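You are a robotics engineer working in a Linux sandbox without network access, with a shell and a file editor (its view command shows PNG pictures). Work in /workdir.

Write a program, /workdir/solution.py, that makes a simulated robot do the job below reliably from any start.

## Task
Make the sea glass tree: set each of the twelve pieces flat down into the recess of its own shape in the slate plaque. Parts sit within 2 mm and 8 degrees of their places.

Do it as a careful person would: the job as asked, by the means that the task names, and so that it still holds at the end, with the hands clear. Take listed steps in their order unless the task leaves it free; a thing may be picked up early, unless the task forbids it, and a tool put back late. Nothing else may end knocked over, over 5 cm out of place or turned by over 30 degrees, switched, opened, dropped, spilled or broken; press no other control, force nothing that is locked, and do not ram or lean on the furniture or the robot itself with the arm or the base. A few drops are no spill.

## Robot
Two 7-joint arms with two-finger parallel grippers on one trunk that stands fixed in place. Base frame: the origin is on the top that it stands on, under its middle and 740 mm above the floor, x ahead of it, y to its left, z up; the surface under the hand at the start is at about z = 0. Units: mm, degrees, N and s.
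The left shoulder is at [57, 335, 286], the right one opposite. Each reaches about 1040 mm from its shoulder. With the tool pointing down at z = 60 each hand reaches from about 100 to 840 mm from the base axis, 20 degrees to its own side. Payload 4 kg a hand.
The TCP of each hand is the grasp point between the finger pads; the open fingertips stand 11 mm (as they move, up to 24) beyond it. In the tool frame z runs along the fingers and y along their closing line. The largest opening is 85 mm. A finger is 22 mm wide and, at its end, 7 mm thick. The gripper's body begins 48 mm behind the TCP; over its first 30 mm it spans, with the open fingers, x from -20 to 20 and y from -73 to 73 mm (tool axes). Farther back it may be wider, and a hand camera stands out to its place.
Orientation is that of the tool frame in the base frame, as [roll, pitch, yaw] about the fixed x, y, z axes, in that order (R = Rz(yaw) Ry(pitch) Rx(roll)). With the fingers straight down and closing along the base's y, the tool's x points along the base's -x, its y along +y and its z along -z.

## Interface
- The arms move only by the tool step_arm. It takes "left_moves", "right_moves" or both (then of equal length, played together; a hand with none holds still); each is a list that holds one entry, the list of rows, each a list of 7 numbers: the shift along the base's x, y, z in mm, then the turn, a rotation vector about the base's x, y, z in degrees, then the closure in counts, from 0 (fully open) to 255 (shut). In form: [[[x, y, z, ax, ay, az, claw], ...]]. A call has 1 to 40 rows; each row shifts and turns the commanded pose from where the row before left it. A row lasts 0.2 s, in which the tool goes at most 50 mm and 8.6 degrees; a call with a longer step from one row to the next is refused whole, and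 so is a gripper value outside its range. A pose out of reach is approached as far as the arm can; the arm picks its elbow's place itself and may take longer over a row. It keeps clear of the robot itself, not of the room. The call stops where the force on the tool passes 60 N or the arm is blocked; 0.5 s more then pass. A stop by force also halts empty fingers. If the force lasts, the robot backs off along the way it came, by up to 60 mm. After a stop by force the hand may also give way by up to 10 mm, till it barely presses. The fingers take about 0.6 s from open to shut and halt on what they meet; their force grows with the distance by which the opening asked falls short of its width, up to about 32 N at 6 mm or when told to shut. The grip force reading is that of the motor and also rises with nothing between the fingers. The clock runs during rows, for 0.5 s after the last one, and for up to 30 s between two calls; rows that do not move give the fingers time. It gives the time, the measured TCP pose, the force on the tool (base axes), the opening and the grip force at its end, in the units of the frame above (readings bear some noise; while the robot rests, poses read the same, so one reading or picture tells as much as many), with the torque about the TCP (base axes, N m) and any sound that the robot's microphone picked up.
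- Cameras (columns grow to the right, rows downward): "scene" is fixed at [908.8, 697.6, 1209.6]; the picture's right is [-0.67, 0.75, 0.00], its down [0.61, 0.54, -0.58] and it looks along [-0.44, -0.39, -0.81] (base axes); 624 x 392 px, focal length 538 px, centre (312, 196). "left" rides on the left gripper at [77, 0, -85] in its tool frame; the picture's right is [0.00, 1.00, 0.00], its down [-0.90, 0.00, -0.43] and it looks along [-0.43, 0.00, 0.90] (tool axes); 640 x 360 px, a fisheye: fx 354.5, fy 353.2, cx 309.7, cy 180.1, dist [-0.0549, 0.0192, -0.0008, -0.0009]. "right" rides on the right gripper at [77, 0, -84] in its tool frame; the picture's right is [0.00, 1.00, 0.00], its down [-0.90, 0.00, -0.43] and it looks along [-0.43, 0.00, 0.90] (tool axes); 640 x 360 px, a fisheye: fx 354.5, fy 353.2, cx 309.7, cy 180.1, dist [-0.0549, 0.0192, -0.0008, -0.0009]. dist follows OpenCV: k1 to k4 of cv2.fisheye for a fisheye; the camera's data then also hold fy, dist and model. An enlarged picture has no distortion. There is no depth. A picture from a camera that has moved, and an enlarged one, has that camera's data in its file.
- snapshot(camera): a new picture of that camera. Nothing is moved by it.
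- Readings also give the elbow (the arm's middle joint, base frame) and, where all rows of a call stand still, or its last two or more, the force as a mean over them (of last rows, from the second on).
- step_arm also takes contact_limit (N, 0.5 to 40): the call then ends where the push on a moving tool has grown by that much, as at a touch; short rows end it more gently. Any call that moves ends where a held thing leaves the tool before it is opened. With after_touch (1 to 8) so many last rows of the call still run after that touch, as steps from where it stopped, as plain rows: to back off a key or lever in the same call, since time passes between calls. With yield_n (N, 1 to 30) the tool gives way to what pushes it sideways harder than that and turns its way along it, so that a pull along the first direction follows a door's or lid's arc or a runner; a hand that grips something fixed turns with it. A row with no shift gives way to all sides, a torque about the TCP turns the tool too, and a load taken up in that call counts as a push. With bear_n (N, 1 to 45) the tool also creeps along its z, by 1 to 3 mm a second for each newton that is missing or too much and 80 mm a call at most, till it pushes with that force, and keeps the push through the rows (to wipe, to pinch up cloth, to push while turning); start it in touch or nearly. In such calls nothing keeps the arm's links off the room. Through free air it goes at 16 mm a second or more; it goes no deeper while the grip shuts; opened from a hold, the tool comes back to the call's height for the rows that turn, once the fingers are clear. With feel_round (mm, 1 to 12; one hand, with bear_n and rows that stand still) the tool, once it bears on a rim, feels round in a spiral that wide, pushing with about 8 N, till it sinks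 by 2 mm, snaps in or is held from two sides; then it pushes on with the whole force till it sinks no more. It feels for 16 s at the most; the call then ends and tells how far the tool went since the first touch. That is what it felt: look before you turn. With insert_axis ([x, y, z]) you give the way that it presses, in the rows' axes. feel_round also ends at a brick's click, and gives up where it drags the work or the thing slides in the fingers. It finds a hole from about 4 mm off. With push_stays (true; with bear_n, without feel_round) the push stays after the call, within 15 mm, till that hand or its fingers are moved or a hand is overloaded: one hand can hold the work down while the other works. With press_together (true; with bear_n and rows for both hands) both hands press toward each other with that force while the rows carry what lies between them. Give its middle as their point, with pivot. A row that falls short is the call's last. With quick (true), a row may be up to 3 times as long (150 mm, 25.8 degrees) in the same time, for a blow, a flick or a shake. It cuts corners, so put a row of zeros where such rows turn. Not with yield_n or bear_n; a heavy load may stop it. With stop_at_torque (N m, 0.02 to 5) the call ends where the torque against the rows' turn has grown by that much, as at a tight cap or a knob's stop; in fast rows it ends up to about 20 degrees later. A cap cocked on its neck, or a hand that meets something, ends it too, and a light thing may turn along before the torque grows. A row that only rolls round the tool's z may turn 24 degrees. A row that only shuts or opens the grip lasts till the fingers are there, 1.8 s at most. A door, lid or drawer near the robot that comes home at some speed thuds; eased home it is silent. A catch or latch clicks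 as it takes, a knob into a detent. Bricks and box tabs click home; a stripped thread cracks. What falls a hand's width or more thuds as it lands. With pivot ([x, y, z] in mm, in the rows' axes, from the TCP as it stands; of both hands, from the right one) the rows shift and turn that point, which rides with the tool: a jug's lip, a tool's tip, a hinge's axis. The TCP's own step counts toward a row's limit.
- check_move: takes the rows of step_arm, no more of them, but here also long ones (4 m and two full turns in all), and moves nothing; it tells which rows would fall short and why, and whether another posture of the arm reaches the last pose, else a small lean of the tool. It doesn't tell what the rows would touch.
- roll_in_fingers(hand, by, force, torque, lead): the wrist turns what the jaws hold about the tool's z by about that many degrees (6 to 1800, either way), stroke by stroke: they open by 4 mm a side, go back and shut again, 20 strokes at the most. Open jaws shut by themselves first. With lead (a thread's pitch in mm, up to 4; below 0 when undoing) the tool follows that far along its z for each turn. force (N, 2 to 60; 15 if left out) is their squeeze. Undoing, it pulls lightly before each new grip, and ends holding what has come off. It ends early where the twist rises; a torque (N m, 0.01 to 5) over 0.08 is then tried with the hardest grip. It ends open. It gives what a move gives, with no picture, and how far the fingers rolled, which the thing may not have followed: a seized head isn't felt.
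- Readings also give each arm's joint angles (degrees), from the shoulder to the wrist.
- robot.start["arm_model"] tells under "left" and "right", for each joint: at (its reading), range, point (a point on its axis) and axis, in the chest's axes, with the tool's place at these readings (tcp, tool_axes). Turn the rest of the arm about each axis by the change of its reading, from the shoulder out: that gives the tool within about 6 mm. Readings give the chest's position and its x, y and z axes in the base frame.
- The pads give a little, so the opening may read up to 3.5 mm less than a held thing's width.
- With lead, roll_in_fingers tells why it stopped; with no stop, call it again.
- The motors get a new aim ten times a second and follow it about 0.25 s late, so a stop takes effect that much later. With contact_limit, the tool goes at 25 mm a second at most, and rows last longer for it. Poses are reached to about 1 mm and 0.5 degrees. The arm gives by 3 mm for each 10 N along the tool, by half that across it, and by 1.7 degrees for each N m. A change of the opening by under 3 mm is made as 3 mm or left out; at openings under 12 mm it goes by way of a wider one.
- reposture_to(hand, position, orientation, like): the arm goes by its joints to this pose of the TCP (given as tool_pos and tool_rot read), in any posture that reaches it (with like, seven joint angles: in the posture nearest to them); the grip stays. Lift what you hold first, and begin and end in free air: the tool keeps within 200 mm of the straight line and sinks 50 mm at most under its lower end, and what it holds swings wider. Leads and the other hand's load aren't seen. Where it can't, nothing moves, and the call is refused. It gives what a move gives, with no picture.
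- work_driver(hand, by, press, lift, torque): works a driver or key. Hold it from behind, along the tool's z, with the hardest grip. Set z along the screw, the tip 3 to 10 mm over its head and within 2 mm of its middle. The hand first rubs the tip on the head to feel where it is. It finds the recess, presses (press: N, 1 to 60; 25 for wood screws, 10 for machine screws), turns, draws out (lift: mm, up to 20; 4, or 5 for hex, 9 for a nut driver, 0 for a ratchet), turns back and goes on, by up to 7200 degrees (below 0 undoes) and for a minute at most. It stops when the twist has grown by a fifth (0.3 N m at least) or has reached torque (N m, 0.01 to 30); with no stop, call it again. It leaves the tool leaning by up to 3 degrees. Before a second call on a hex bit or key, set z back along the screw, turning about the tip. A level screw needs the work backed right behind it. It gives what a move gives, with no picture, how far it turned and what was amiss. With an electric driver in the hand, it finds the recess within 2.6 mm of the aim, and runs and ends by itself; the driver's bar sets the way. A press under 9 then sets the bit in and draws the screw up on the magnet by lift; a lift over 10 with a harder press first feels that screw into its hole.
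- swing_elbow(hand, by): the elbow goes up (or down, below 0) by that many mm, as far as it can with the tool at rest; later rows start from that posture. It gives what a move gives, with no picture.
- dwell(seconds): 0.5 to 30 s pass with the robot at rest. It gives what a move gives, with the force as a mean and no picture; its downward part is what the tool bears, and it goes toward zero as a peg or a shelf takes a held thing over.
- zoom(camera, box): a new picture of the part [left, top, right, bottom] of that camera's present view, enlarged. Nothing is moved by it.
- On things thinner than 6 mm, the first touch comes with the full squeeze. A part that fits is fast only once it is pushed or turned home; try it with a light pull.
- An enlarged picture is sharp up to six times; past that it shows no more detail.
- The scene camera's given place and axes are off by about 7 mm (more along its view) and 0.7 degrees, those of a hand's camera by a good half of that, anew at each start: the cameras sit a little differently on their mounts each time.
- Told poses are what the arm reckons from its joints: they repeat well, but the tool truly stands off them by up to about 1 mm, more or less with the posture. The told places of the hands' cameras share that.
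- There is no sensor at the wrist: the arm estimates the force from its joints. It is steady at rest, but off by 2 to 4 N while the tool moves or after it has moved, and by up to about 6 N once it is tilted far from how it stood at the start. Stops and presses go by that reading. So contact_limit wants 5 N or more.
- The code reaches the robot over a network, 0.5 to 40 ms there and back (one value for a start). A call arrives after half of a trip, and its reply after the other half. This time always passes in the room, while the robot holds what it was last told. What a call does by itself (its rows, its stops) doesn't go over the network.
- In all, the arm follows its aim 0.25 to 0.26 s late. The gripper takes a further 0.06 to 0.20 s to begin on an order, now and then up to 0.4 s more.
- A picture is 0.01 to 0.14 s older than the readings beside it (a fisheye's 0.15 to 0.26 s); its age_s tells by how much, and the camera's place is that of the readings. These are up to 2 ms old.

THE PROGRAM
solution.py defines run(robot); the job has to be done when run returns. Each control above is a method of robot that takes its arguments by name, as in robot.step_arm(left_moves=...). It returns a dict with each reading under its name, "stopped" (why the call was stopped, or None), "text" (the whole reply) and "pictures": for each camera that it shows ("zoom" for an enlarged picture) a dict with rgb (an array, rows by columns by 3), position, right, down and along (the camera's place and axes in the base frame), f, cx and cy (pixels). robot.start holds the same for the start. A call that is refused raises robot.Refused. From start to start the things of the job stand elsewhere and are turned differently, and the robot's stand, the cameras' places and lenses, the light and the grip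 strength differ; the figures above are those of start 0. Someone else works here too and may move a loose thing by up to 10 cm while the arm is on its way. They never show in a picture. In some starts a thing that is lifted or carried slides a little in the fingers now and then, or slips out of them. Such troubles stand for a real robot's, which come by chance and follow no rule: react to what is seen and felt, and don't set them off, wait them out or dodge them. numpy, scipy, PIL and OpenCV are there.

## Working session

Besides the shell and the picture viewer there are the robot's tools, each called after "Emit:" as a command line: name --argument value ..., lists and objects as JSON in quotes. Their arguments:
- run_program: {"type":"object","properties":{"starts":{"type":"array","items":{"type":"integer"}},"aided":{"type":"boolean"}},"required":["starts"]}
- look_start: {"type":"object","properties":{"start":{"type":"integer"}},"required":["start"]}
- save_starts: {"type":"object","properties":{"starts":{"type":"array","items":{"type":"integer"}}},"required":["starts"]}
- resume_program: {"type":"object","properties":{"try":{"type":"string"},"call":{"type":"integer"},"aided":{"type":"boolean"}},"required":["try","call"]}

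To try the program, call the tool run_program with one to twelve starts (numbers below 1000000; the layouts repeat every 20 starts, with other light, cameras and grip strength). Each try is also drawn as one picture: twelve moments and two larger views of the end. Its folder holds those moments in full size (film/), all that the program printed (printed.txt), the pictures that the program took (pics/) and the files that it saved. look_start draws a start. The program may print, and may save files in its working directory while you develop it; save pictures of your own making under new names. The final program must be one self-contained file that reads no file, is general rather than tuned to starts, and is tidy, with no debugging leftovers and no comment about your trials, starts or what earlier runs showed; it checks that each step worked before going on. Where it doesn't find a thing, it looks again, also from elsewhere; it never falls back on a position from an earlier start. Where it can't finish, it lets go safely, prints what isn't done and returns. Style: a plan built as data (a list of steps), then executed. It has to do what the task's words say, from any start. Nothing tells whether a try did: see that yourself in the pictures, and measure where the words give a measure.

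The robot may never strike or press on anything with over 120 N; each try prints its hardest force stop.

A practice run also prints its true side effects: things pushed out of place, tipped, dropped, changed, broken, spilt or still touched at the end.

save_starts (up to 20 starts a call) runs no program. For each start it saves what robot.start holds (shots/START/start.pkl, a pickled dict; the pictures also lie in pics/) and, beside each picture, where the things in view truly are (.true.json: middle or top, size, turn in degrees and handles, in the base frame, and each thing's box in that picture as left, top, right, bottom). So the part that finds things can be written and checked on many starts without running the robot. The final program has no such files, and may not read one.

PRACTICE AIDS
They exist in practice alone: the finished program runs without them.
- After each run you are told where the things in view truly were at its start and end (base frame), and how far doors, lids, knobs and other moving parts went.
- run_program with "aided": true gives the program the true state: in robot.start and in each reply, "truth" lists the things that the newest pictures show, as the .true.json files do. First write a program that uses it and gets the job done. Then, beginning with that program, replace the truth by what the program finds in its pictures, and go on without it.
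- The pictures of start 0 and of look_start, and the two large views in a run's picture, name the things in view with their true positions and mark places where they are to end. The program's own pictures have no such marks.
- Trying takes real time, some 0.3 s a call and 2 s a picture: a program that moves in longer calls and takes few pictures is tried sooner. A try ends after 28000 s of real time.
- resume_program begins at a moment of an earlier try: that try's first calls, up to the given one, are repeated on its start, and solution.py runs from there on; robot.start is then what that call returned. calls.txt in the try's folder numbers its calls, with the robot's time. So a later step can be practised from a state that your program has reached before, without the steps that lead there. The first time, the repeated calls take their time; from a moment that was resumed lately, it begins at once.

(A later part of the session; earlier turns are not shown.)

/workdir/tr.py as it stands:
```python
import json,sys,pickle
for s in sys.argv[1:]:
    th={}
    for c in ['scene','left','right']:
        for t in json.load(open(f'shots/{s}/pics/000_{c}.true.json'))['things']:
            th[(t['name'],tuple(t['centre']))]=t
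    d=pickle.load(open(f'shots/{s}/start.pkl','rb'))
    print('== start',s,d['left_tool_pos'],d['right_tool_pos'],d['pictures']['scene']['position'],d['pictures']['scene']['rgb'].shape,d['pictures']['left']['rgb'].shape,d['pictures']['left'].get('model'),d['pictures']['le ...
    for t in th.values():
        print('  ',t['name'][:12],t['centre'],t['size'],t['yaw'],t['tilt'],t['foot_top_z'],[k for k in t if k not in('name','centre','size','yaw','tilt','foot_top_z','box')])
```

View /workdir/pics/m0.png

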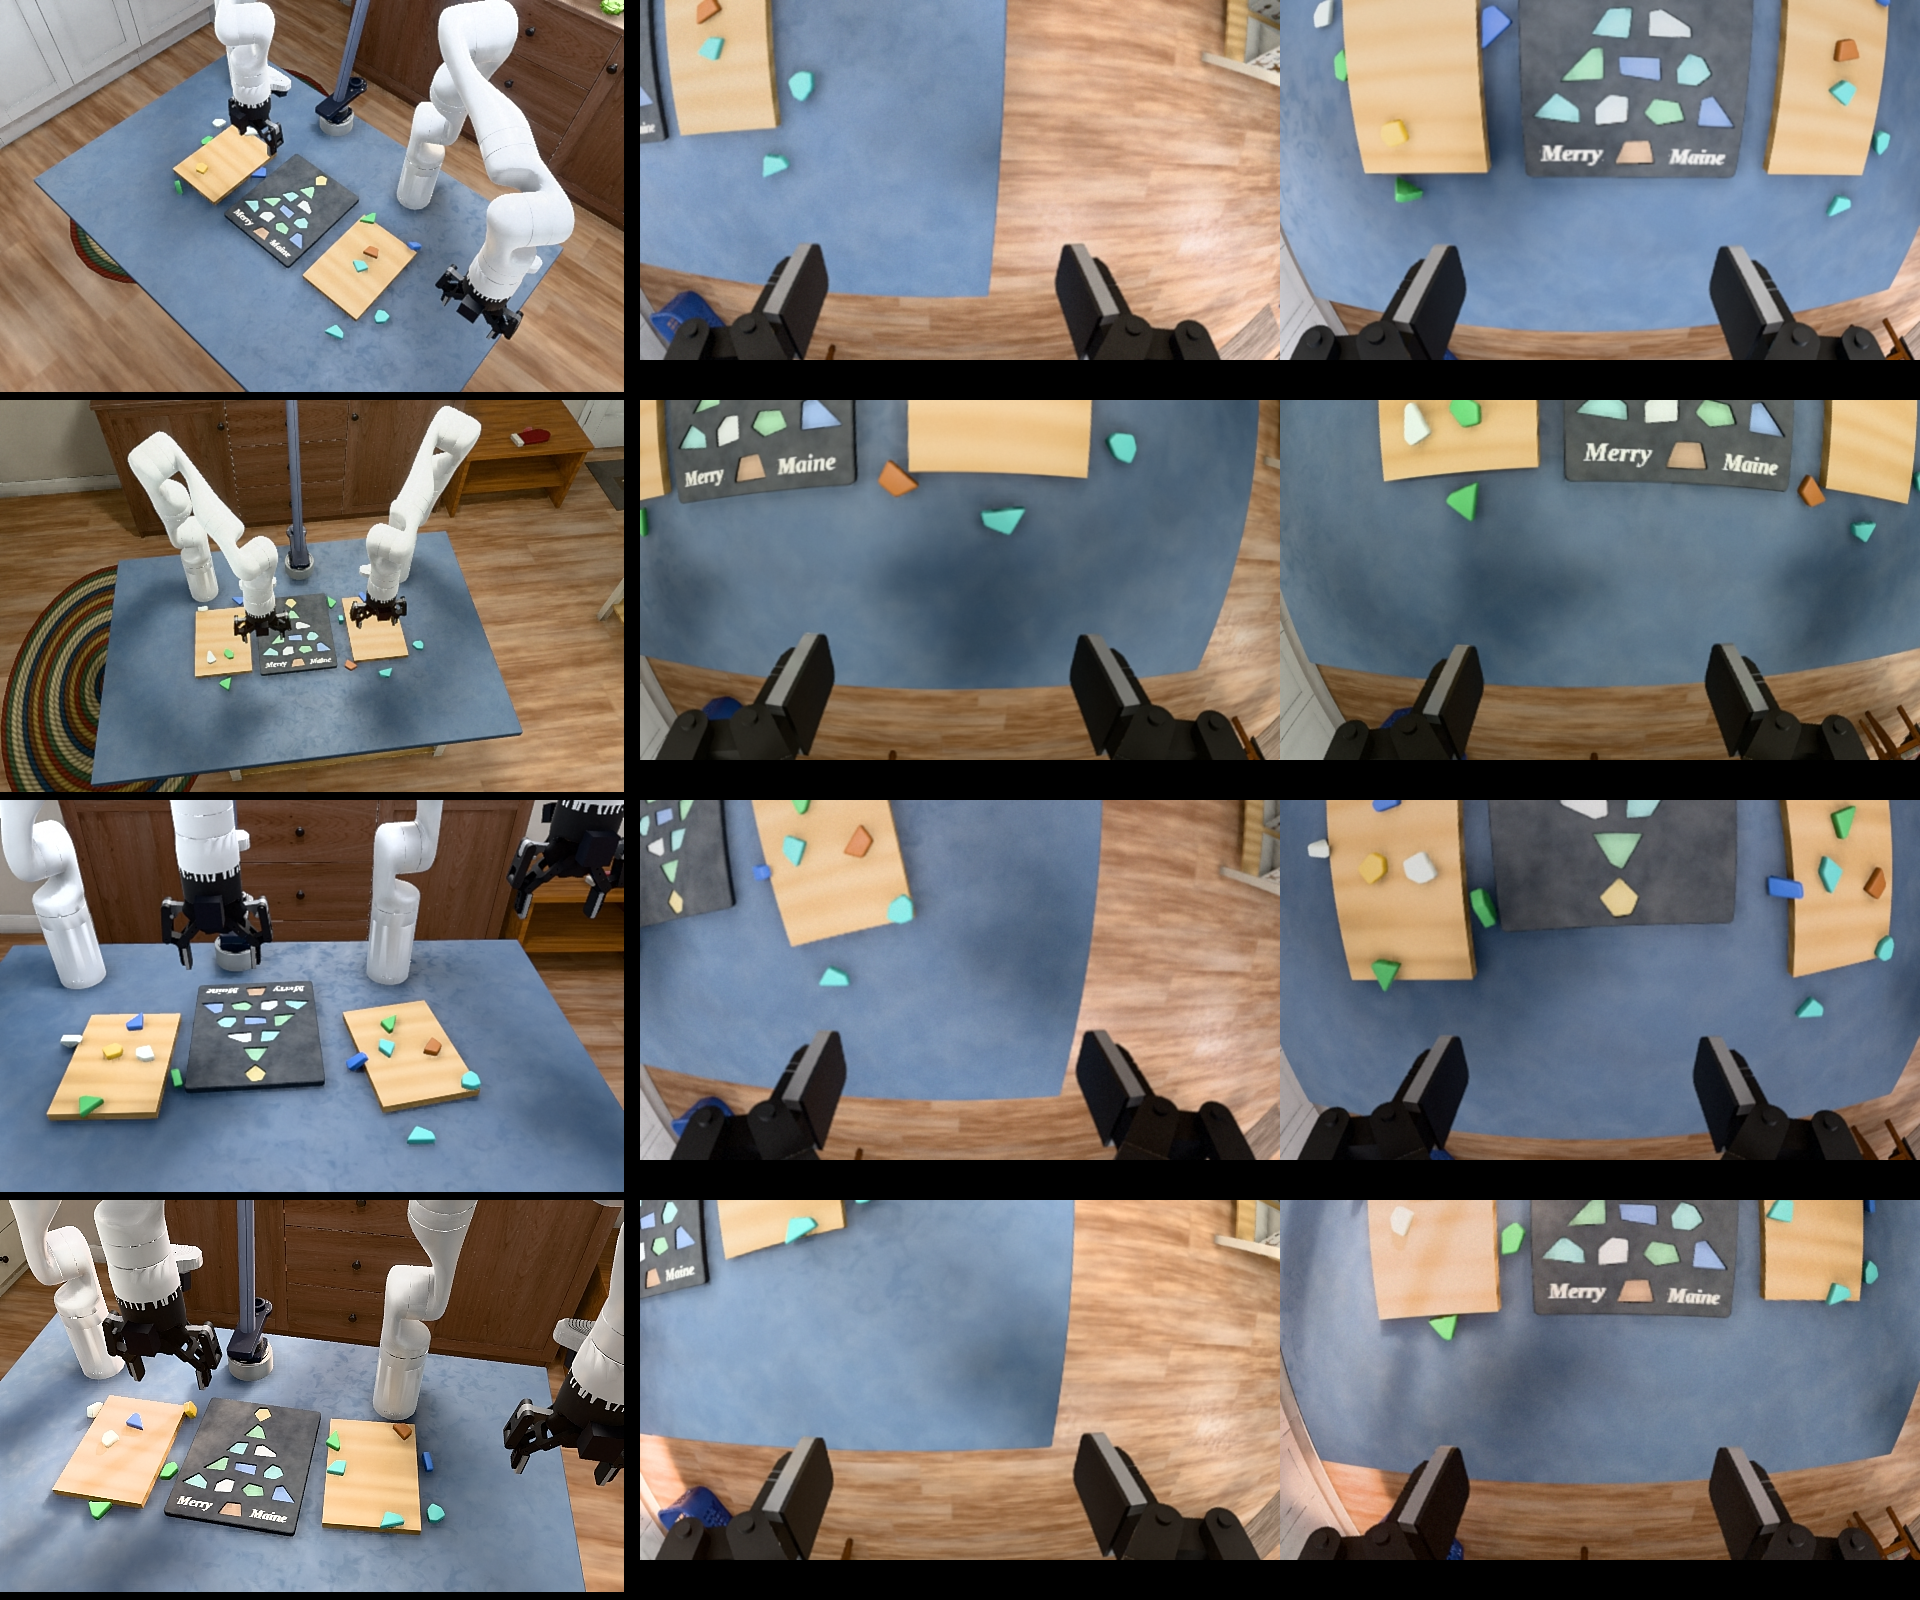

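View /workdir/pics/m1.png

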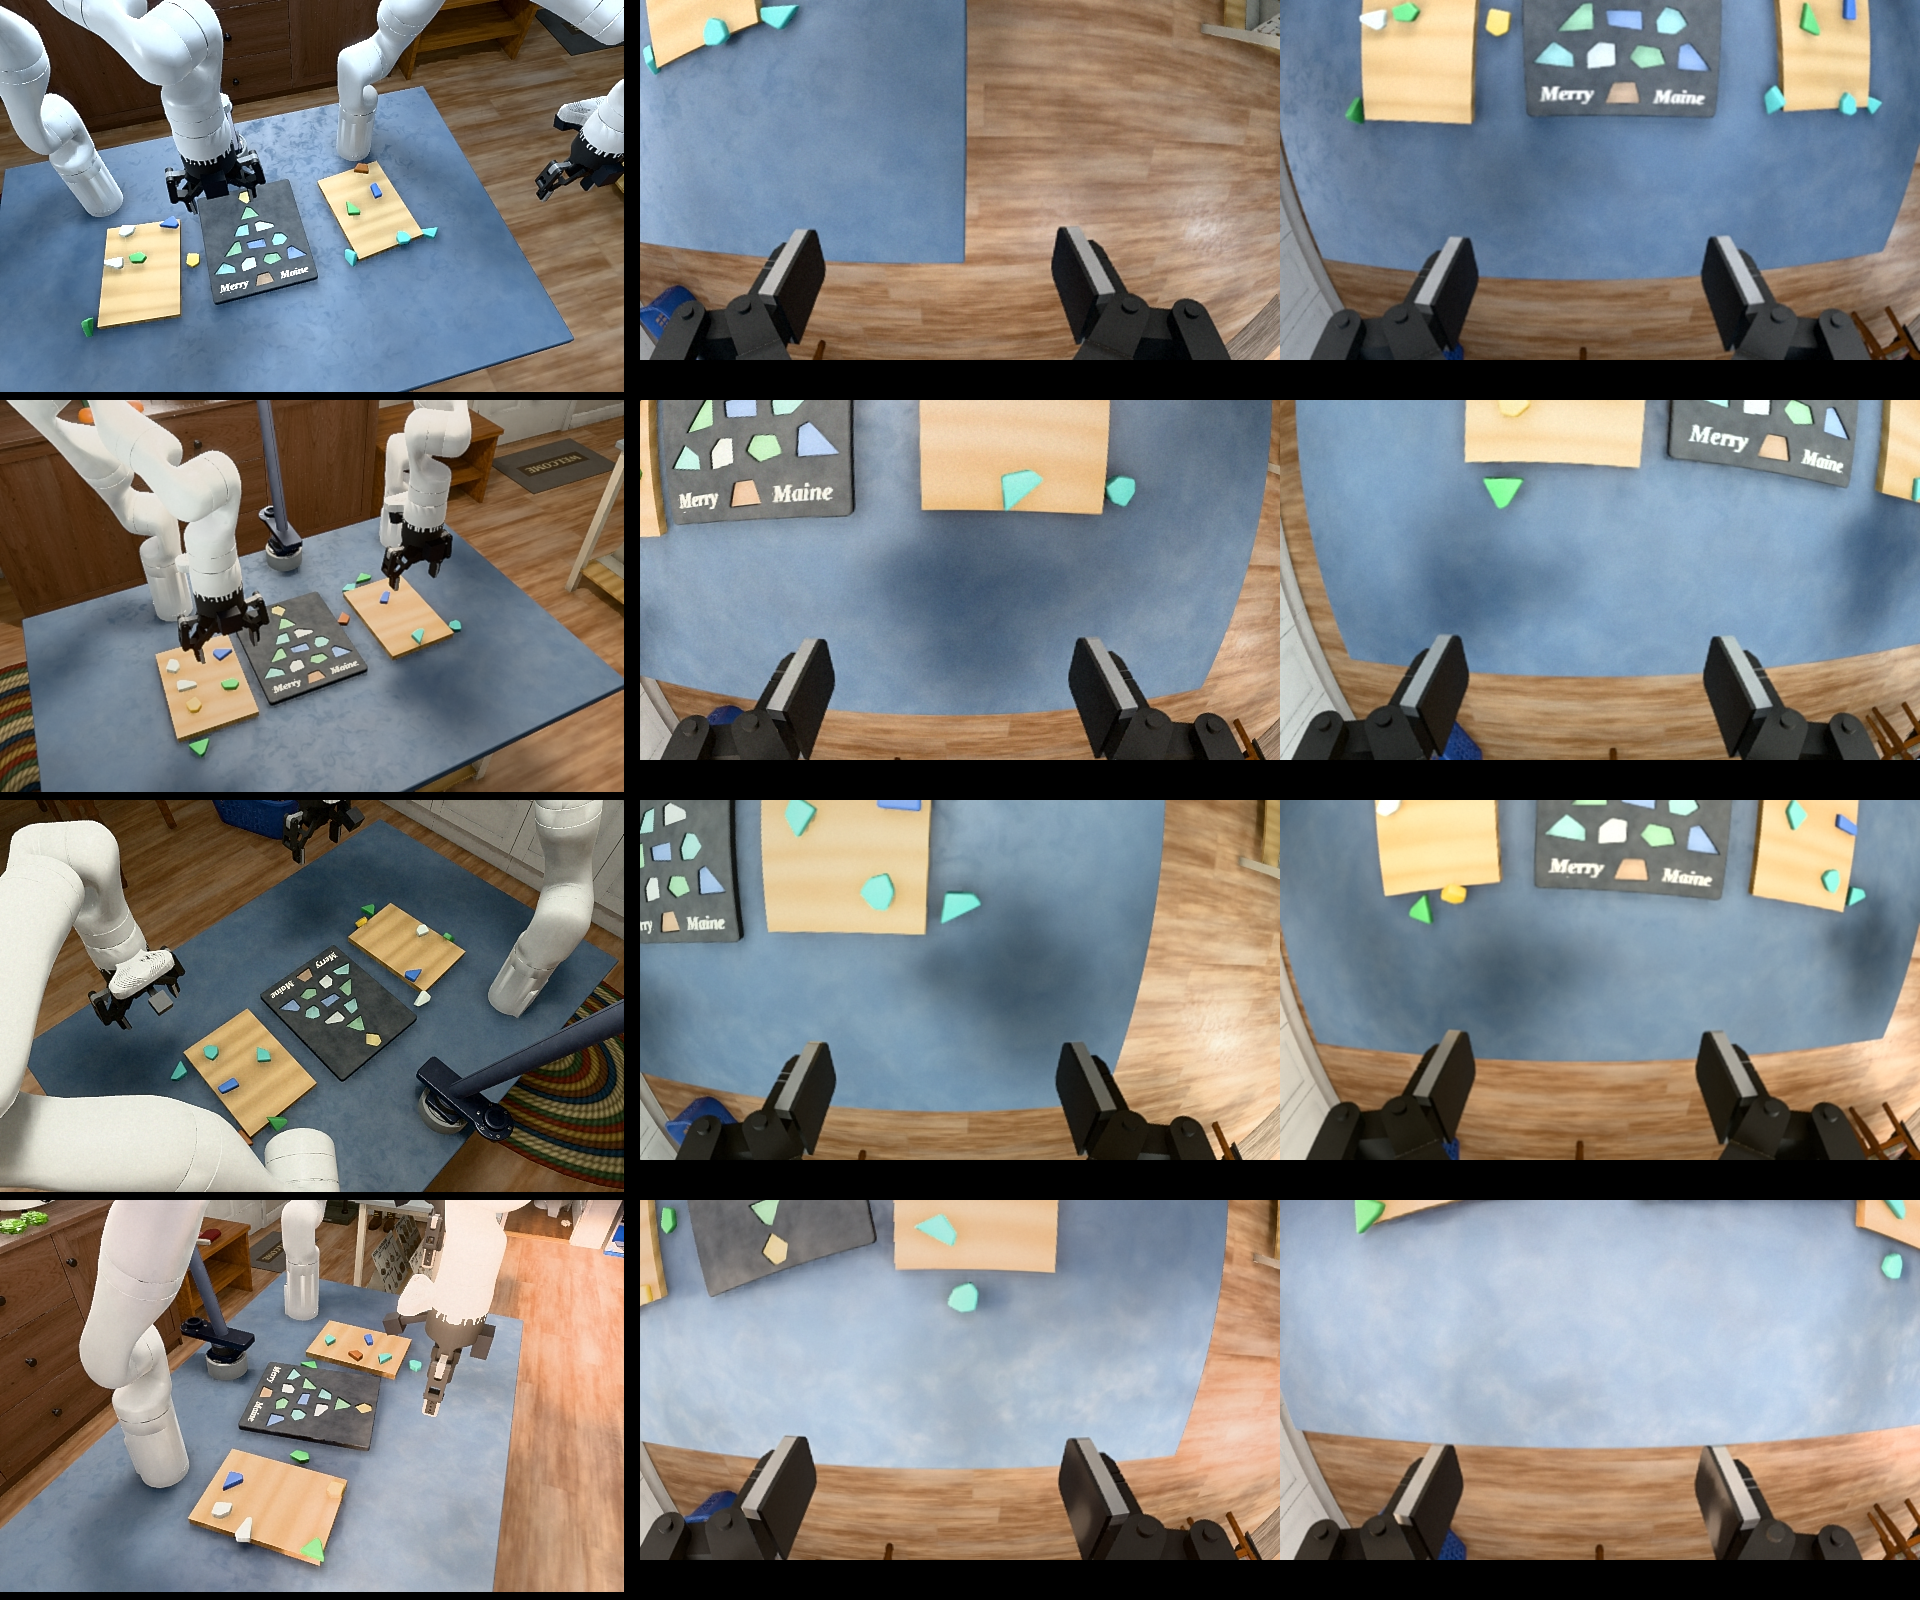

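Emit:
save_starts --starts '[8,9,10,11,12,13,14,15,16,17,18,19]'

```text
shots/8: start.pkl, pics/000_scene.true.json, pics/000_right.true.json, pics/000_left.true.json
shots/9: start.pkl, pics/000_scene.true.json, pics/000_right.true.json, pics/000_left.true.json
shots/10: start.pkl, pics/000_scene.true.json, pics/000_right.true.json, pics/000_left.true.json
shots/11: start.pkl, pics/000_scene.true.json, pics/000_right.true.json, pics/000_left.true.json
shots/12: start.pkl, pics/000_scene.true.json, pics/000_right.true.json, pics/000_left.true.json
shots/13: start.pkl, pics/000_scene.true.json, pics/000_right.true.json, pics/000_left.true.json
shots/14: start.pkl, pics/000_scene.true.json, pics/000_right.true.json, pics/000_left.true.json
shots/15: start.pkl, pics/000_scene.true.json, pics/000_right.true.json, pics/000_left.true.json
shots/16: start.pkl, pics/000_scene.true.json, pics/000_right.true.json, pics/000_left.true.json
shots/17: start.pkl, pics/000_scene.true.json, pics/000_right.true.json, pics/000_left.true.json
shots/18: start.pkl, pics/000_scene.true.json, pics/000_right.true.json, pics/000_left.true.json
shots/19: start.pkl, pics/000_scene.true.json, pics/000_right.true.json, pics/000_left.true.json
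```

```bash
cd /workdir; cat > tr2.py <<'E'
import json,sys,pickle
import numpy as np
import matplotlib
E
python3 -c "import matplotlib" ; python3 -c "import numba"; python3 -c "import mujoco"; which gcc g++ cc; free -g
cat > tr2.py <<'E'
import json,sys,pickle
import numpy as np, cv2
S={(33,35):0,(41,32):1,(34,29):2,(41,25):3,(37,32):4,(40,21):5,(34,30):6,(43,28):7,(30,29):8,(39,25):9,(39,30):10,(38,25):11}
W=np.full((5*330,4*500,3),255,np.uint8)
for s in range(20):
    th={}
    for c in ['scene','left','right']:
        for t in json.load(open(f'shots/{s}/pics/000_{c}.true.json'))['things']:
            th[(t['name'],tuple(t['centre']))]=t
    o=np.array([(s%4)*500+250,(s//4)*330+20])
    P=lambda x,y:(o+np.array([y,x])*0.48).astype(int)
    out=[];n=0
    cv2.putText(W,str(s),tuple(o+[-240,10]),0,0.6,(0,0,0),2)
    for b in [(60,330),(60,-330),(0,0)]: cv2.circle(W,tuple(P(*b)),22,(0,0,0),1)
    for t in th.values():
        x,y,z=t['centre'];a=np.radians(t['yaw']);sx,sy=t['size'][:2]
        pts=np.array([P(x+np.cos(a)*i*sx/2-np.sin(a)*j*sy/2,y+np.sin(a)*i*sx/2+np.cos(a)*j*sy/2) for i,j in[(1,1),(1,-1),(-1,-1),(-1,1)]])
        if 'piece' in t['name']:
            n+=1
            k=S[(int(sx),int(sy))]
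            col=(0,150,0) if t['tilt']==0 else (0,0,255) if t['tilt']==180 else (255,0,0) if t['tilt']==90 else (255,0,255)
            cv2.circle(W,tuple(P(x,y)),8,col,1); cv2.putText(W,str(k),tuple(P(x,y)+[9,4]),0,0.35,col,1)
            if t['tilt']: out.append(f"{k}:{t['tilt']}@z{z:.0f}")
        else:
            cv2.polylines(W,[pts],True,(0,0,0),1)
            if 'plaque' in t['name']: pl=(t['centre'][:2],t['yaw'])
    print(s,n,pl,out)
cv2.imwrite('pics/lay.png',W)
E
python3 tr2.py
```

```text
               total        used        free      shared  buff/cache   available
Mem:               3           0           3           0           0           3
Swap:              0           0           0
0 12 ([315.0, 115.0], 90.0) ['1:90@z15', '5:39@z16', '8:180@z7', '10:180@z7']
1 12 ([269.0, -45.0], 90.0) ['2:90@z13', '4:180@z7', '8:52@z18', '10:180@z7']
2 12 ([253.0, 52.0], -87.0) ['3:105@z22', '5:43@z17', '9:90@z11']
3 12 ([265.0, 65.0], 90.0) ['0:64@z14', '3:90@z7', '5:90@z8', '6:180@z7']
4 12 ([265.0, 15.0], 90.0) ['0:180@z7', '1:90@z15', '2:54@z11']
5 12 ([309.0, -104.0], 88.0) ['1:180@z7', '4:180@z7']
6 12 ([317.0, -18.0], 87.0) ['0:52@z17', '3:48@z9', '4:56@z18', '9:51@z18']
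7 12 ([253.0, -38.0], -79.0) ['4:180@z7', '9:180@z7']
8 12 ([290.0, 68.0], -88.0) ['3:90@z7', '4:61@z18', '8:51@z17']
9 12 ([265.0, 15.0], 90.0) ['1:180@z7', '3:90@z12', '5:90@z8', '7:44@z18']
10 12 ([310.0, -53.0], 86.0) ['4:36@z15', '8:180@z7', '11:90@z16']
11 12 ([304.0, -19.0], 92.0) ['1:180@z7', '5:90@z10', '7:90@z11', '10:50@z19', '11:180@z7']
12 12 ([335.0, -15.0], -90.0) ['2:90@z16', '3:90@z20', '10:52@z17']
13 12 ([374.0, -49.0], -85.0) ['1:90@z11', '3:90@z12', '10:4@z24', '11:90@z12']
14 12 ([265.0, 65.0], 90.0) ['10:52@z17', '11:90@z12']
15 12 ([332.0, -82.0], -96.0) ['1:47@z12', '2:180@z7', '5:90@z10']
16 12 ([315.0, 65.0], 90.0) ['3:58@z20', '10:90@z15', '11:90@z12']
17 12 ([254.0, -22.0], 94.0) ['3:52@z20', '4:90@z4', '8:180@z7', '10:90@z6', '11:58@z15']
18 12 ([315.0, -35.0], 90.0) ['2:60@z11', '4:180@z7', '10:54@z15']
19 12 ([265.0, -85.0], 90.0) ['2:180@z7', '3:180@z7', '4:49@z19', '9:37@z11']Traceback (most recent call last):
  File "<string>", line 1, in <module>
    import matplotlib
ModuleNotFoundError: No module named 'matplotlib'
Traceback (most recent call last):
  File "<string>", line 1, in <module>
    import numba
ModuleNotFoundError: No module named 'numba'
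which: no gcc in (/usr/local/sbin:/usr/local/bin:/usr/sbin:/usr/bin:/sbin:/bin)
which: no g++ in (/usr/local/sbin:/usr/local/bin:/usr/sbin:/usr/bin:/sbin:/bin)
which: no cc in (/usr/local/sbin:/usr/local/bin:/usr/sbin:/usr/bin:/sbin:/bin)
```

View /workdir/pics/lay.png

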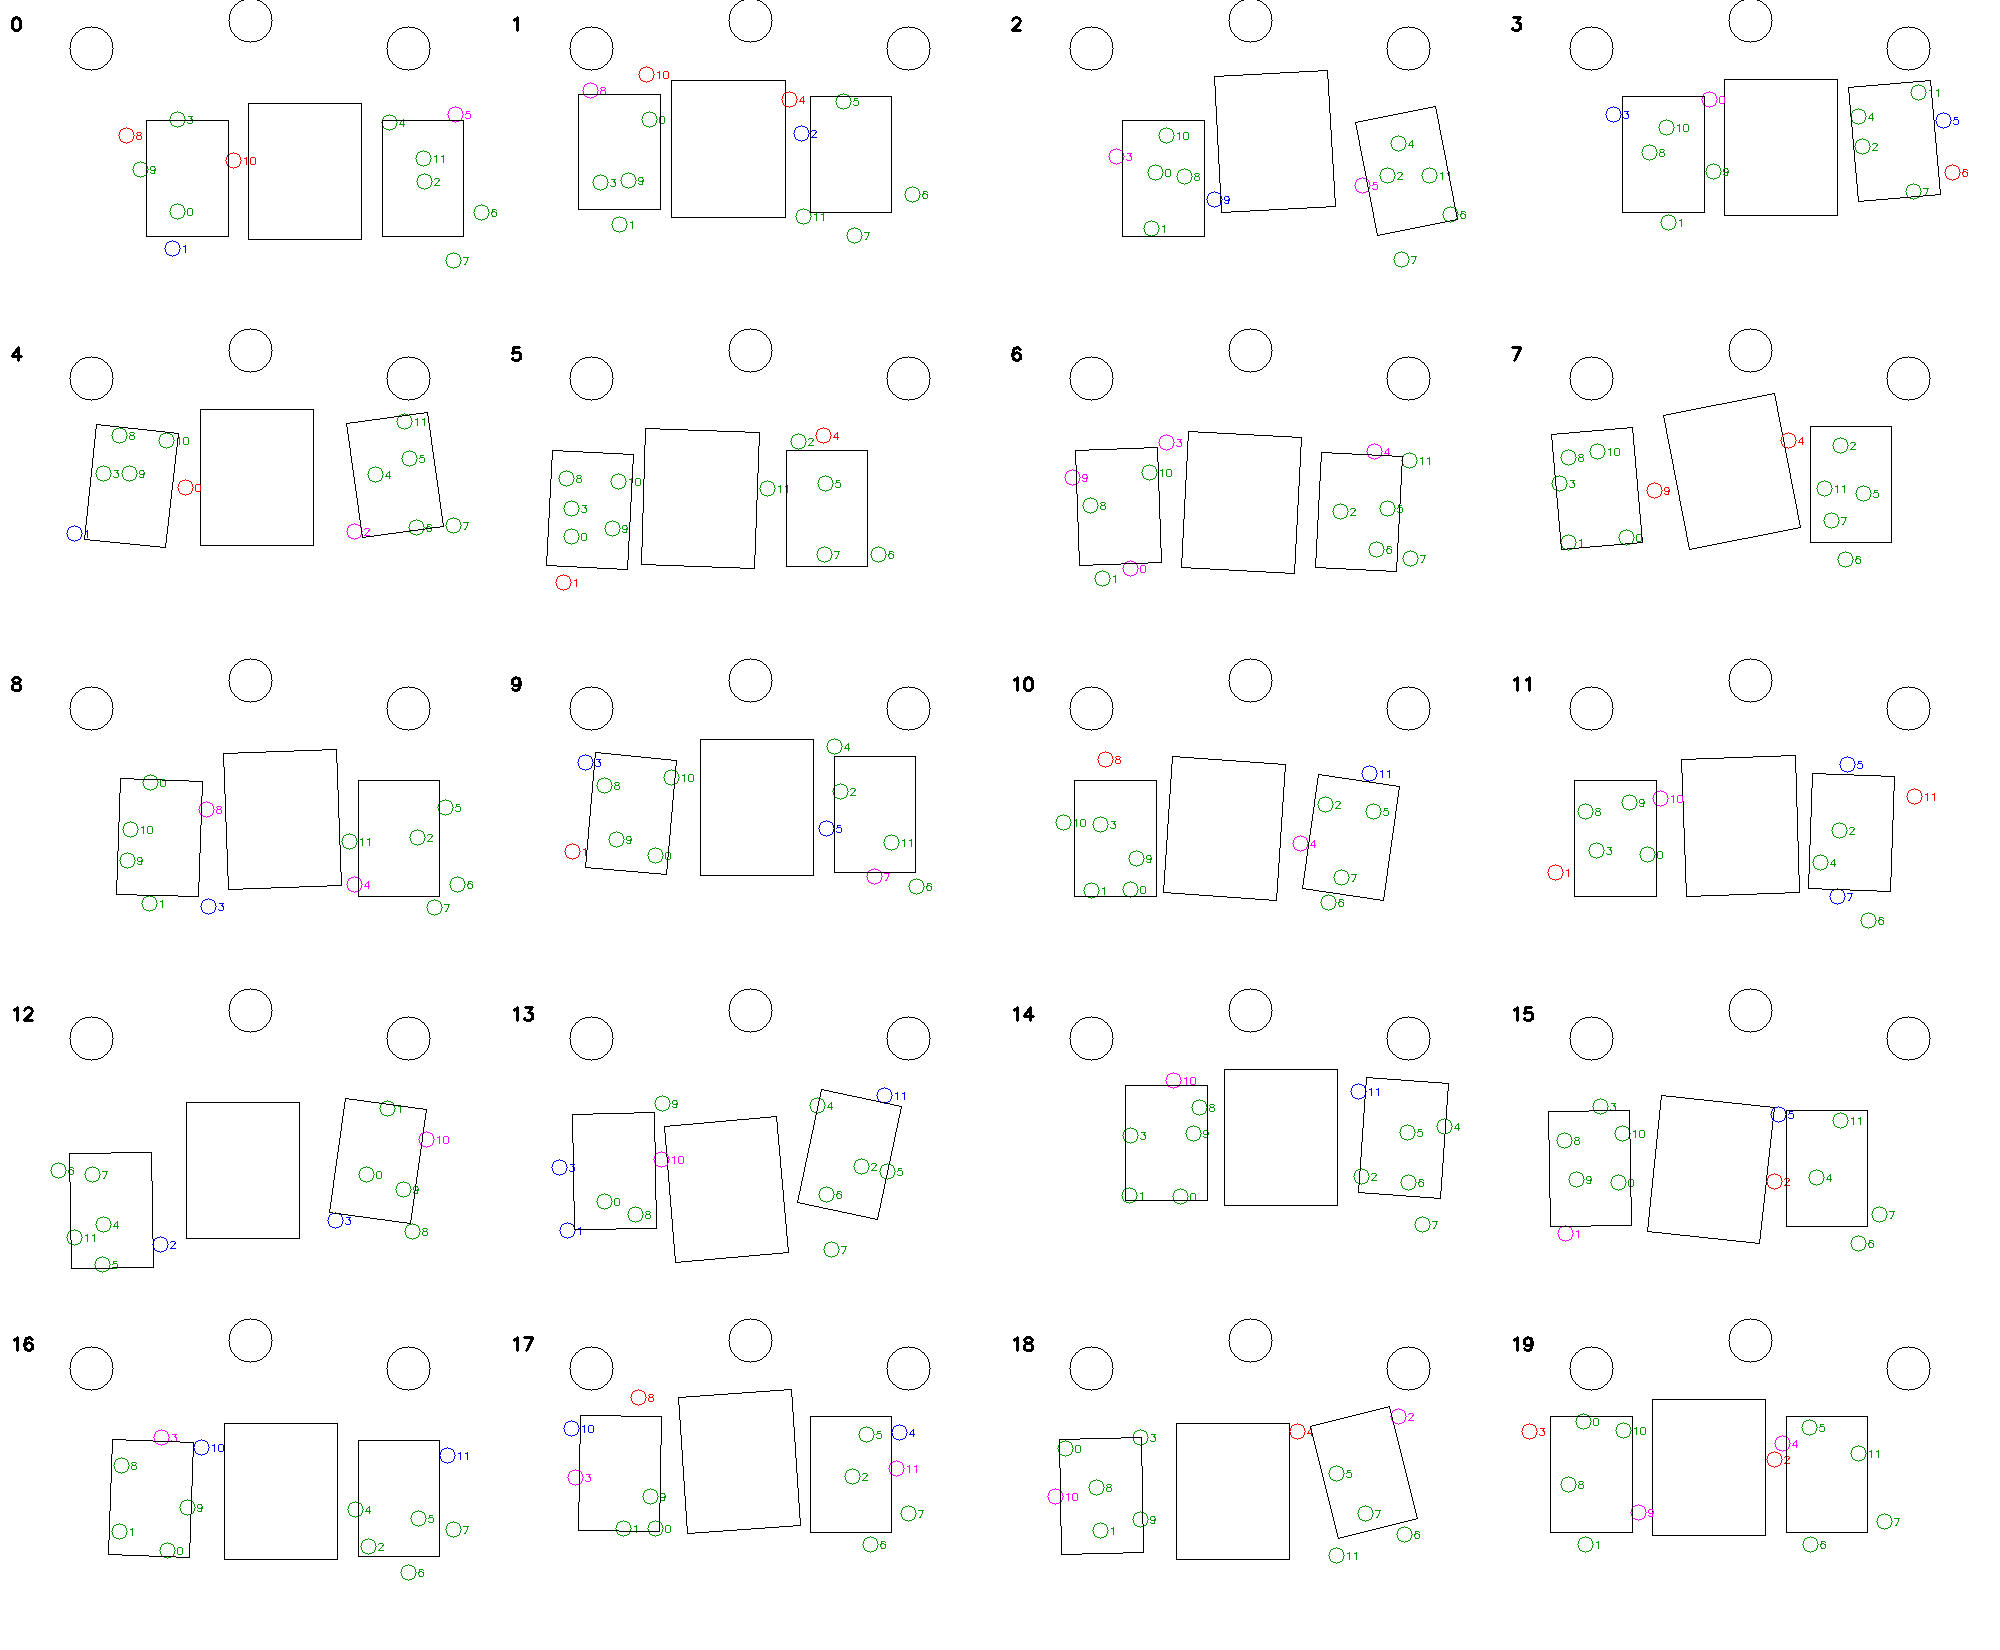

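```bash
cd /workdir; python3 - <<'E'
import pickle
for s in range(0,20,3):
    d=pickle.load(open(f'shots/{s}/start.pkl','rb'))
    import numpy as np
    for c in ['left','right']:
        p=d['pictures'][c]; print(s,c,p['f'],p['fy'],p['cx'],p['cy'],p['dist'],np.round(p['position']-d[c+'_tool_pos'],1),p['along'])
E
cat > solution.py <<'E'
import time, pickle, os, sys
import numpy as np
from scipy.spatial.transform import Rotation as Ro
def pose(r,h): return np.array(r[h+'_tool_pos']), Ro.from_euler('xyz',r[h+'_tool_rot'],degrees=True).as_matrix()
DOWN=np.diag([-1.,1,-1])
def run(robot):
    print(os.getcwd(), os.listdir('.'), os.path.exists('/workdir/tr.py'), os.cpu_count(), sys.version)
    print([a for a in dir(robot) if not a.startswith('_')])
    st={'r':robot.start}
    log=[]
    def go(h,p,R,c=0):
        p0,R0=pose(st['r'],h)
        d=np.array(p)-p0; w=Ro.from_matrix(R@R0.T).as_rotvec(degrees=True)
        n=int(max(np.linalg.norm(d)/40,np.linalg.norm(w)/8))+1
        rows=[[*(d/n),*(w/n),c]]*n
        rows=[[float(v) for v in r] for r in rows]
        t=time.time()
        r=robot.step_arm(**{h+'_moves':[rows]})
        print('go',time.time()-t,list(r['pictures']), r['stopped'], r[h+'_tool_pos'], r[h+'_tool_rot'],np.round(p,1))
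        st['r']=r; return r
    def snap(h,box=None):
        t=time.time()
        r=robot.snapshot(camera=h) if box is None else robot.zoom(camera=h,box=box)
        print('snap',time.time()-t,{k:{a:(b if a!='rgb' else b.shape) for a,b in v.items()} for k,v in r['pictures'].items()})
        log.append(r); return r
    print(robot.start['truth'][:2] if 'truth' in robot.start else None)
    Rv=Ro.from_euler('y',25.4,degrees=True).as_matrix()@DOWN
    def look(h,c,yaw=0):
        R=Ro.from_euler('z',yaw,degrees=True).as_matrix()@Rv
        return go(h,np.array(c)-R@np.array([77,0,-85]),R)
    r=look('right',[315,115,330]); print(r['text'])
    r=snap('right'); print(r['text']); print(r.keys())
    r=snap('right',[150,0,470,360]); print(r['text'])
    snap('right',[230,130,390,220])
    snap('right',[0,0,640,360])
    r=robot.check_move(right_moves=[[[0,0,-100,0,0,0,0],[900,0,0,0,0,0,0]]]); print(r)
    r=robot.check_move(right_moves=[[[0,0,-100,0,0,0,0],[0,0,0,0,0,170,0],[0,0,0,0,0,170,0]]]); print(r)
    r=robot.check_move(right_moves=[[[0,0,-100,0,0,0,0],[-240,-440,-100,0,0,0,0]]]); print(r)
    r=robot.check_move(right_moves=[[[0,0,-10,0,0,0,0]]]); print(r)
    look('right',[312,340,230])
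    snap('right'); snap('right',[260,130,380,230])
    pickle.dump(log,open('log.pkl','wb'))
E
```

```text
0 left 354.5 353.2 309.7 180.1 [-0.0549  0.0192 -0.0008 -0.0009] [-76.5  -1.   84.1] [ 0.4292 -0.0015 -0.9032]
0 right 354.5 353.2 309.7 180.1 [-0.0549  0.0192 -0.0008 -0.0009] [-78.8  -0.8  84.4] [ 4.302e-01  8.000e-04 -9.028e-01]
3 left 354.5 353.2 309.7 180.1 [-0.0549  0.0192 -0.0008 -0.0009] [-76.4  -0.9  83.9] [ 4.310e-01  9.000e-04 -9.024e-01]
3 right 354.5 353.2 309.7 180.1 [-0.0549  0.0192 -0.0008 -0.0009] [-78.6  -0.4  84.1] [ 0.4306  0.0011 -0.9026]
6 left 354.5 353.2 309.7 180.1 [-0.0549  0.0192 -0.0008 -0.0009] [-76.5  -0.8  84. ] [ 4.311e-01 -4.000e-04 -9.023e-01]
6 right 354.5 353.2 309.7 180.1 [-0.0549  0.0192 -0.0008 -0.0009] [-78.9  -0.3  83.9] [ 0.4321  0.     -0.9019]
9 left 354.5 353.2 309.7 180.1 [-0.0549  0.0192 -0.0008 -0.0009] [-76.1  -0.9  83.7] [ 4.315e-01  3.000e-04 -9.021e-01]
9 right 354.5 353.2 309.7 180.1 [-0.0549  0.0192 -0.0008 -0.0009] [-78.6  -0.6  84.4] [ 4.319e-01 -2.000e-04 -9.019e-01]
12 left 354.5 353.2 309.7 180.1 [-0.0549  0.0192 -0.0008 -0.0009] [-76.5  -0.8  84.1] [ 4.306e-01 -7.000e-04 -9.025e-01]
12 right 354.5 353.2 309.7 180.1 [-0.0549  0.0192 -0.0008 -0.0009] [-78.6  -0.5  83.9] [ 0.4313 -0.0012 -0.9023]
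15 left 354.5 353.2 309.7 180.1 [-0.0549  0.0192 -0.0008 -0.0009] [-76.5  -0.7  83.8] [ 4.320e-01  7.000e-04 -9.018e-01]
15 right 354.5 353.2 309.7 180.1 [-0.0549  0.0192 -0.0008 -0.0009] [-78.4  -0.7  84.3] [ 0.4307  0.0013 -0.9025]
18 left 354.5 353.2 309.7 180.1 [-0.0549  0.0192 -0.0008 -0.0009] [-76.7  -0.6  84.4] [ 0.4303 -0.0018 -0.9026]
18 right 354.5 353.2 309.7 180.1 [-0.0549  0.0192 -0.0008 -0.0009] [-78.4  -0.3  84.1] [ 0.4304 -0.0024 -0.9027]
```

Emit:
run_program --starts '[0]' --aided true

```text
start 0: the program ran to its end; ended at 4 s after 12 calls; force stops 0; side effects: none; picture: runs/004_start0/film.png
truly, at the start (base frame, mm): slate plaque middle [315.0, 115.0, 8.0], turned 90.0 degrees; sea glass piece middle [398.0, -151.0, 25.0], turned 152.0 degrees; sea glass piece middle [477.0, -161.0, 15.0], turned 60.0 degrees; sea glass piece middle [337.0, 363.0, 25.0], turned 68.0 degrees; sea glass piece middle [208.0, -151.0, 25.0], turned 147.0 degrees; sea glass piece middle [214.0, 291.0, 25.0], turned 116.0 degrees; sea glass piece middle [197.0, 428.0, 16.0], turned -16.0 degrees; sea glass piece middle [401.0, 482.0, 7.0], turned 138.0 degrees; sea glass piece middle [502.0, 424.0, 7.0], turned 118.0 degrees; sea glass piece middle [240.0, -257.0, 7.0], turned 1.0 degrees; sea glass piece middle [312.0, -229.0, 7.0], turned -175.0 degrees; sea glass piece middle [292.0, -35.0, 7.0], turned -50.0 degrees; sea glass piece middle [288.0, 361.0, 25.0], turned 106.0 degrees; first glass board middle [330.0, -130.0, 9.0], turned 90.0 degrees; second glass board middle [330.0, 360.0, 9.0], turned 90.0 degrees
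truly, at the end (base frame, mm): slate plaque middle [315.0, 115.0, 8.0], turned 90.0 degrees; sea glass piece middle [398.0, -151.0, 25.0], turned 152.0 degrees; sea glass piece middle [477.0, -161.0, 15.0], turned 60.0 degrees; sea glass piece middle [337.0, 363.0, 25.0], turned 68.0 degrees; sea glass piece middle [208.0, -151.0, 25.0], turned 147.0 degrees; sea glass piece middle [214.0, 291.0, 25.0], turned 116.0 degrees; sea glass piece middle [197.0, 428.0, 16.0], turned -16.0 degrees; sea glass piece middle [401.0, 482.0, 7.0], turned 138.0 degrees; sea glass piece middle [502.0, 424.0, 7.0], turned 118.0 degrees; sea glass piece middle [240.0, -257.0, 7.0], turned 1.0 degrees; sea glass piece middle [312.0, -229.0, 7.0], turned -175.0 degrees; sea glass piece middle [292.0, -35.0, 7.0], turned -50.0 degrees; sea glass piece middle [288.0, 361.0, 25.0], turned 106.0 degrees; second glass board middle [330.0, 360.0, 9.0], turned 90.0 degrees; first glass board middle [330.0, -130.0, 9.0], turned 90.0 degrees
': [-1.0, 32.0]}, {'name': 'sea glass piece', 'centre': [337.0, 363.0, 25.0], 'size': [34.0, 29.0, 13.0], 'yaw': 68.0, 'tilt': 0, 'foot_top_z': [18.0, 31.0]}, {'name': 'sea glass piece', 'centre': [208.0, -151.0, 25.0], 'size': [41.0, 25.0, 13.0], 'yaw': 147.0, 'tilt': 0, 'foot_top_z': [18.0, 31.0]}, {'name': 'sea glass piece', 'centre': [214.0, 291.0, 25.0], 'size': [37.0, 32.0, 13.0], 'yaw': 116.0, 'tilt': 0, 'foot_top_z': [18.0, 31.0]}, {'name': 'sea glass piece', 'centre': [197.0, 428.0, 16.0], 'size': [40.0, 21.0, 13.0], 'yaw': -16.0, 'tilt': 39, 'foot_top_z': [-3.0, 34.0]}, {'name': 'sea glass piece', 'centre': [401.0, 482.0, 7.0], 'size': [34.0, 30.0, 13.0], 'yaw': 138.0, 'tilt': 0, 'foot_top_z': [0.0, 13.0]}, {'name': 'sea glass piece', 'centre': [502.0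, 424.0, 7.0], 'size': [43.0, 28.0, 13.0], 'yaw': 118.0, 'tilt': 0, 'foot_top_z': [0.0, 13.0]}, {'name': 'sea glass piece', 'centre': [240.0, -257.0, 7.0], 'size': [30.0, 29.0, 13.0], 'yaw': 1.0, 'tilt': 180, 'foot_top_z': [0.0, 13.0]}, {'name': 'sea glass piece', 'centre': [312.0, -229.0, 7.0], 'size': [39.0, 25.0, 13.0], 'yaw': -175.0, 'tilt': 0, 'foot_top_z': [0.0, 13.0]}, {'name': 'sea glass piece', 'centre': [292.0, -35.0, 7.0], 'size': [39.0, 30.0, 13.0], 'yaw': -50.0, 'tilt': 180, 'foot_top_z': [0.0, 13.0]}, {'name': 'sea glass piece', 'centre': [288.0, 361.0, 25.0], 'size': [38.0, 25.0, 13.0], 'yaw': 106.0, 'tilt': 0, 'foot_top_z': [18.0, 31.0]}, {'name': 'second glass board', 'centre': [330.0, 360.0, 9.0], 'size': [170.0, 240.0, 18.0], 'yaw': 90.0, 'tilt': 0, 'foot_top_z': [0.0, 18.0]}, {'name': 'first glass board', 'centre': [330.0, -130.0, 9.0], 'size': [170.0, 240.0, 18.0], 'yaw': 90.0, 'tilt': 0, 'foot_top_z': [0.0, 18.0]}], 'pictures': {}}
go 0.9322457313537598 [] None [345.6, 255.1, 157.2] [179.9, -25.6, 179.9] [345.1 340.  120.2]
snap 0.7197422981262207 {'right': {'position': array([311.2, 254.6, 266.8]), 'right': array([1.8e-03, 1.0e+00, 3.0e-04]), 'down': array([ 1.    , -0.0018, -0.0027]), 'along': array([-2.7e-03,  3.0e-04, -1.0e+00]), 'f': 354.5, 'cx': 309.7, 'cy': 180.1, 'fy': 353.2, 'dist': array([-0.0549,  0.0192, -0.0008, -0.0009]), 'model': 'fisheye', 'age_s': 0.226, 'rgb': (360, 640, 3)}}
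snap 0.509331464767456 {'zoom': {'position': array([311.3, 254.5, 266.8]), 'right': array([1.8e-03, 1.0e+00, 3.0e-04]), 'down': array([ 1.    , -0.0018, -0.0027]), 'along': array([-2.7e-03,  3.0e-04, -1.0e+00]), 'f': 1853.1, 'cx': 264.0, 'cy': 320.2, 'age_s': 0.256, 'rgb': (640, 640, 3)}}
```

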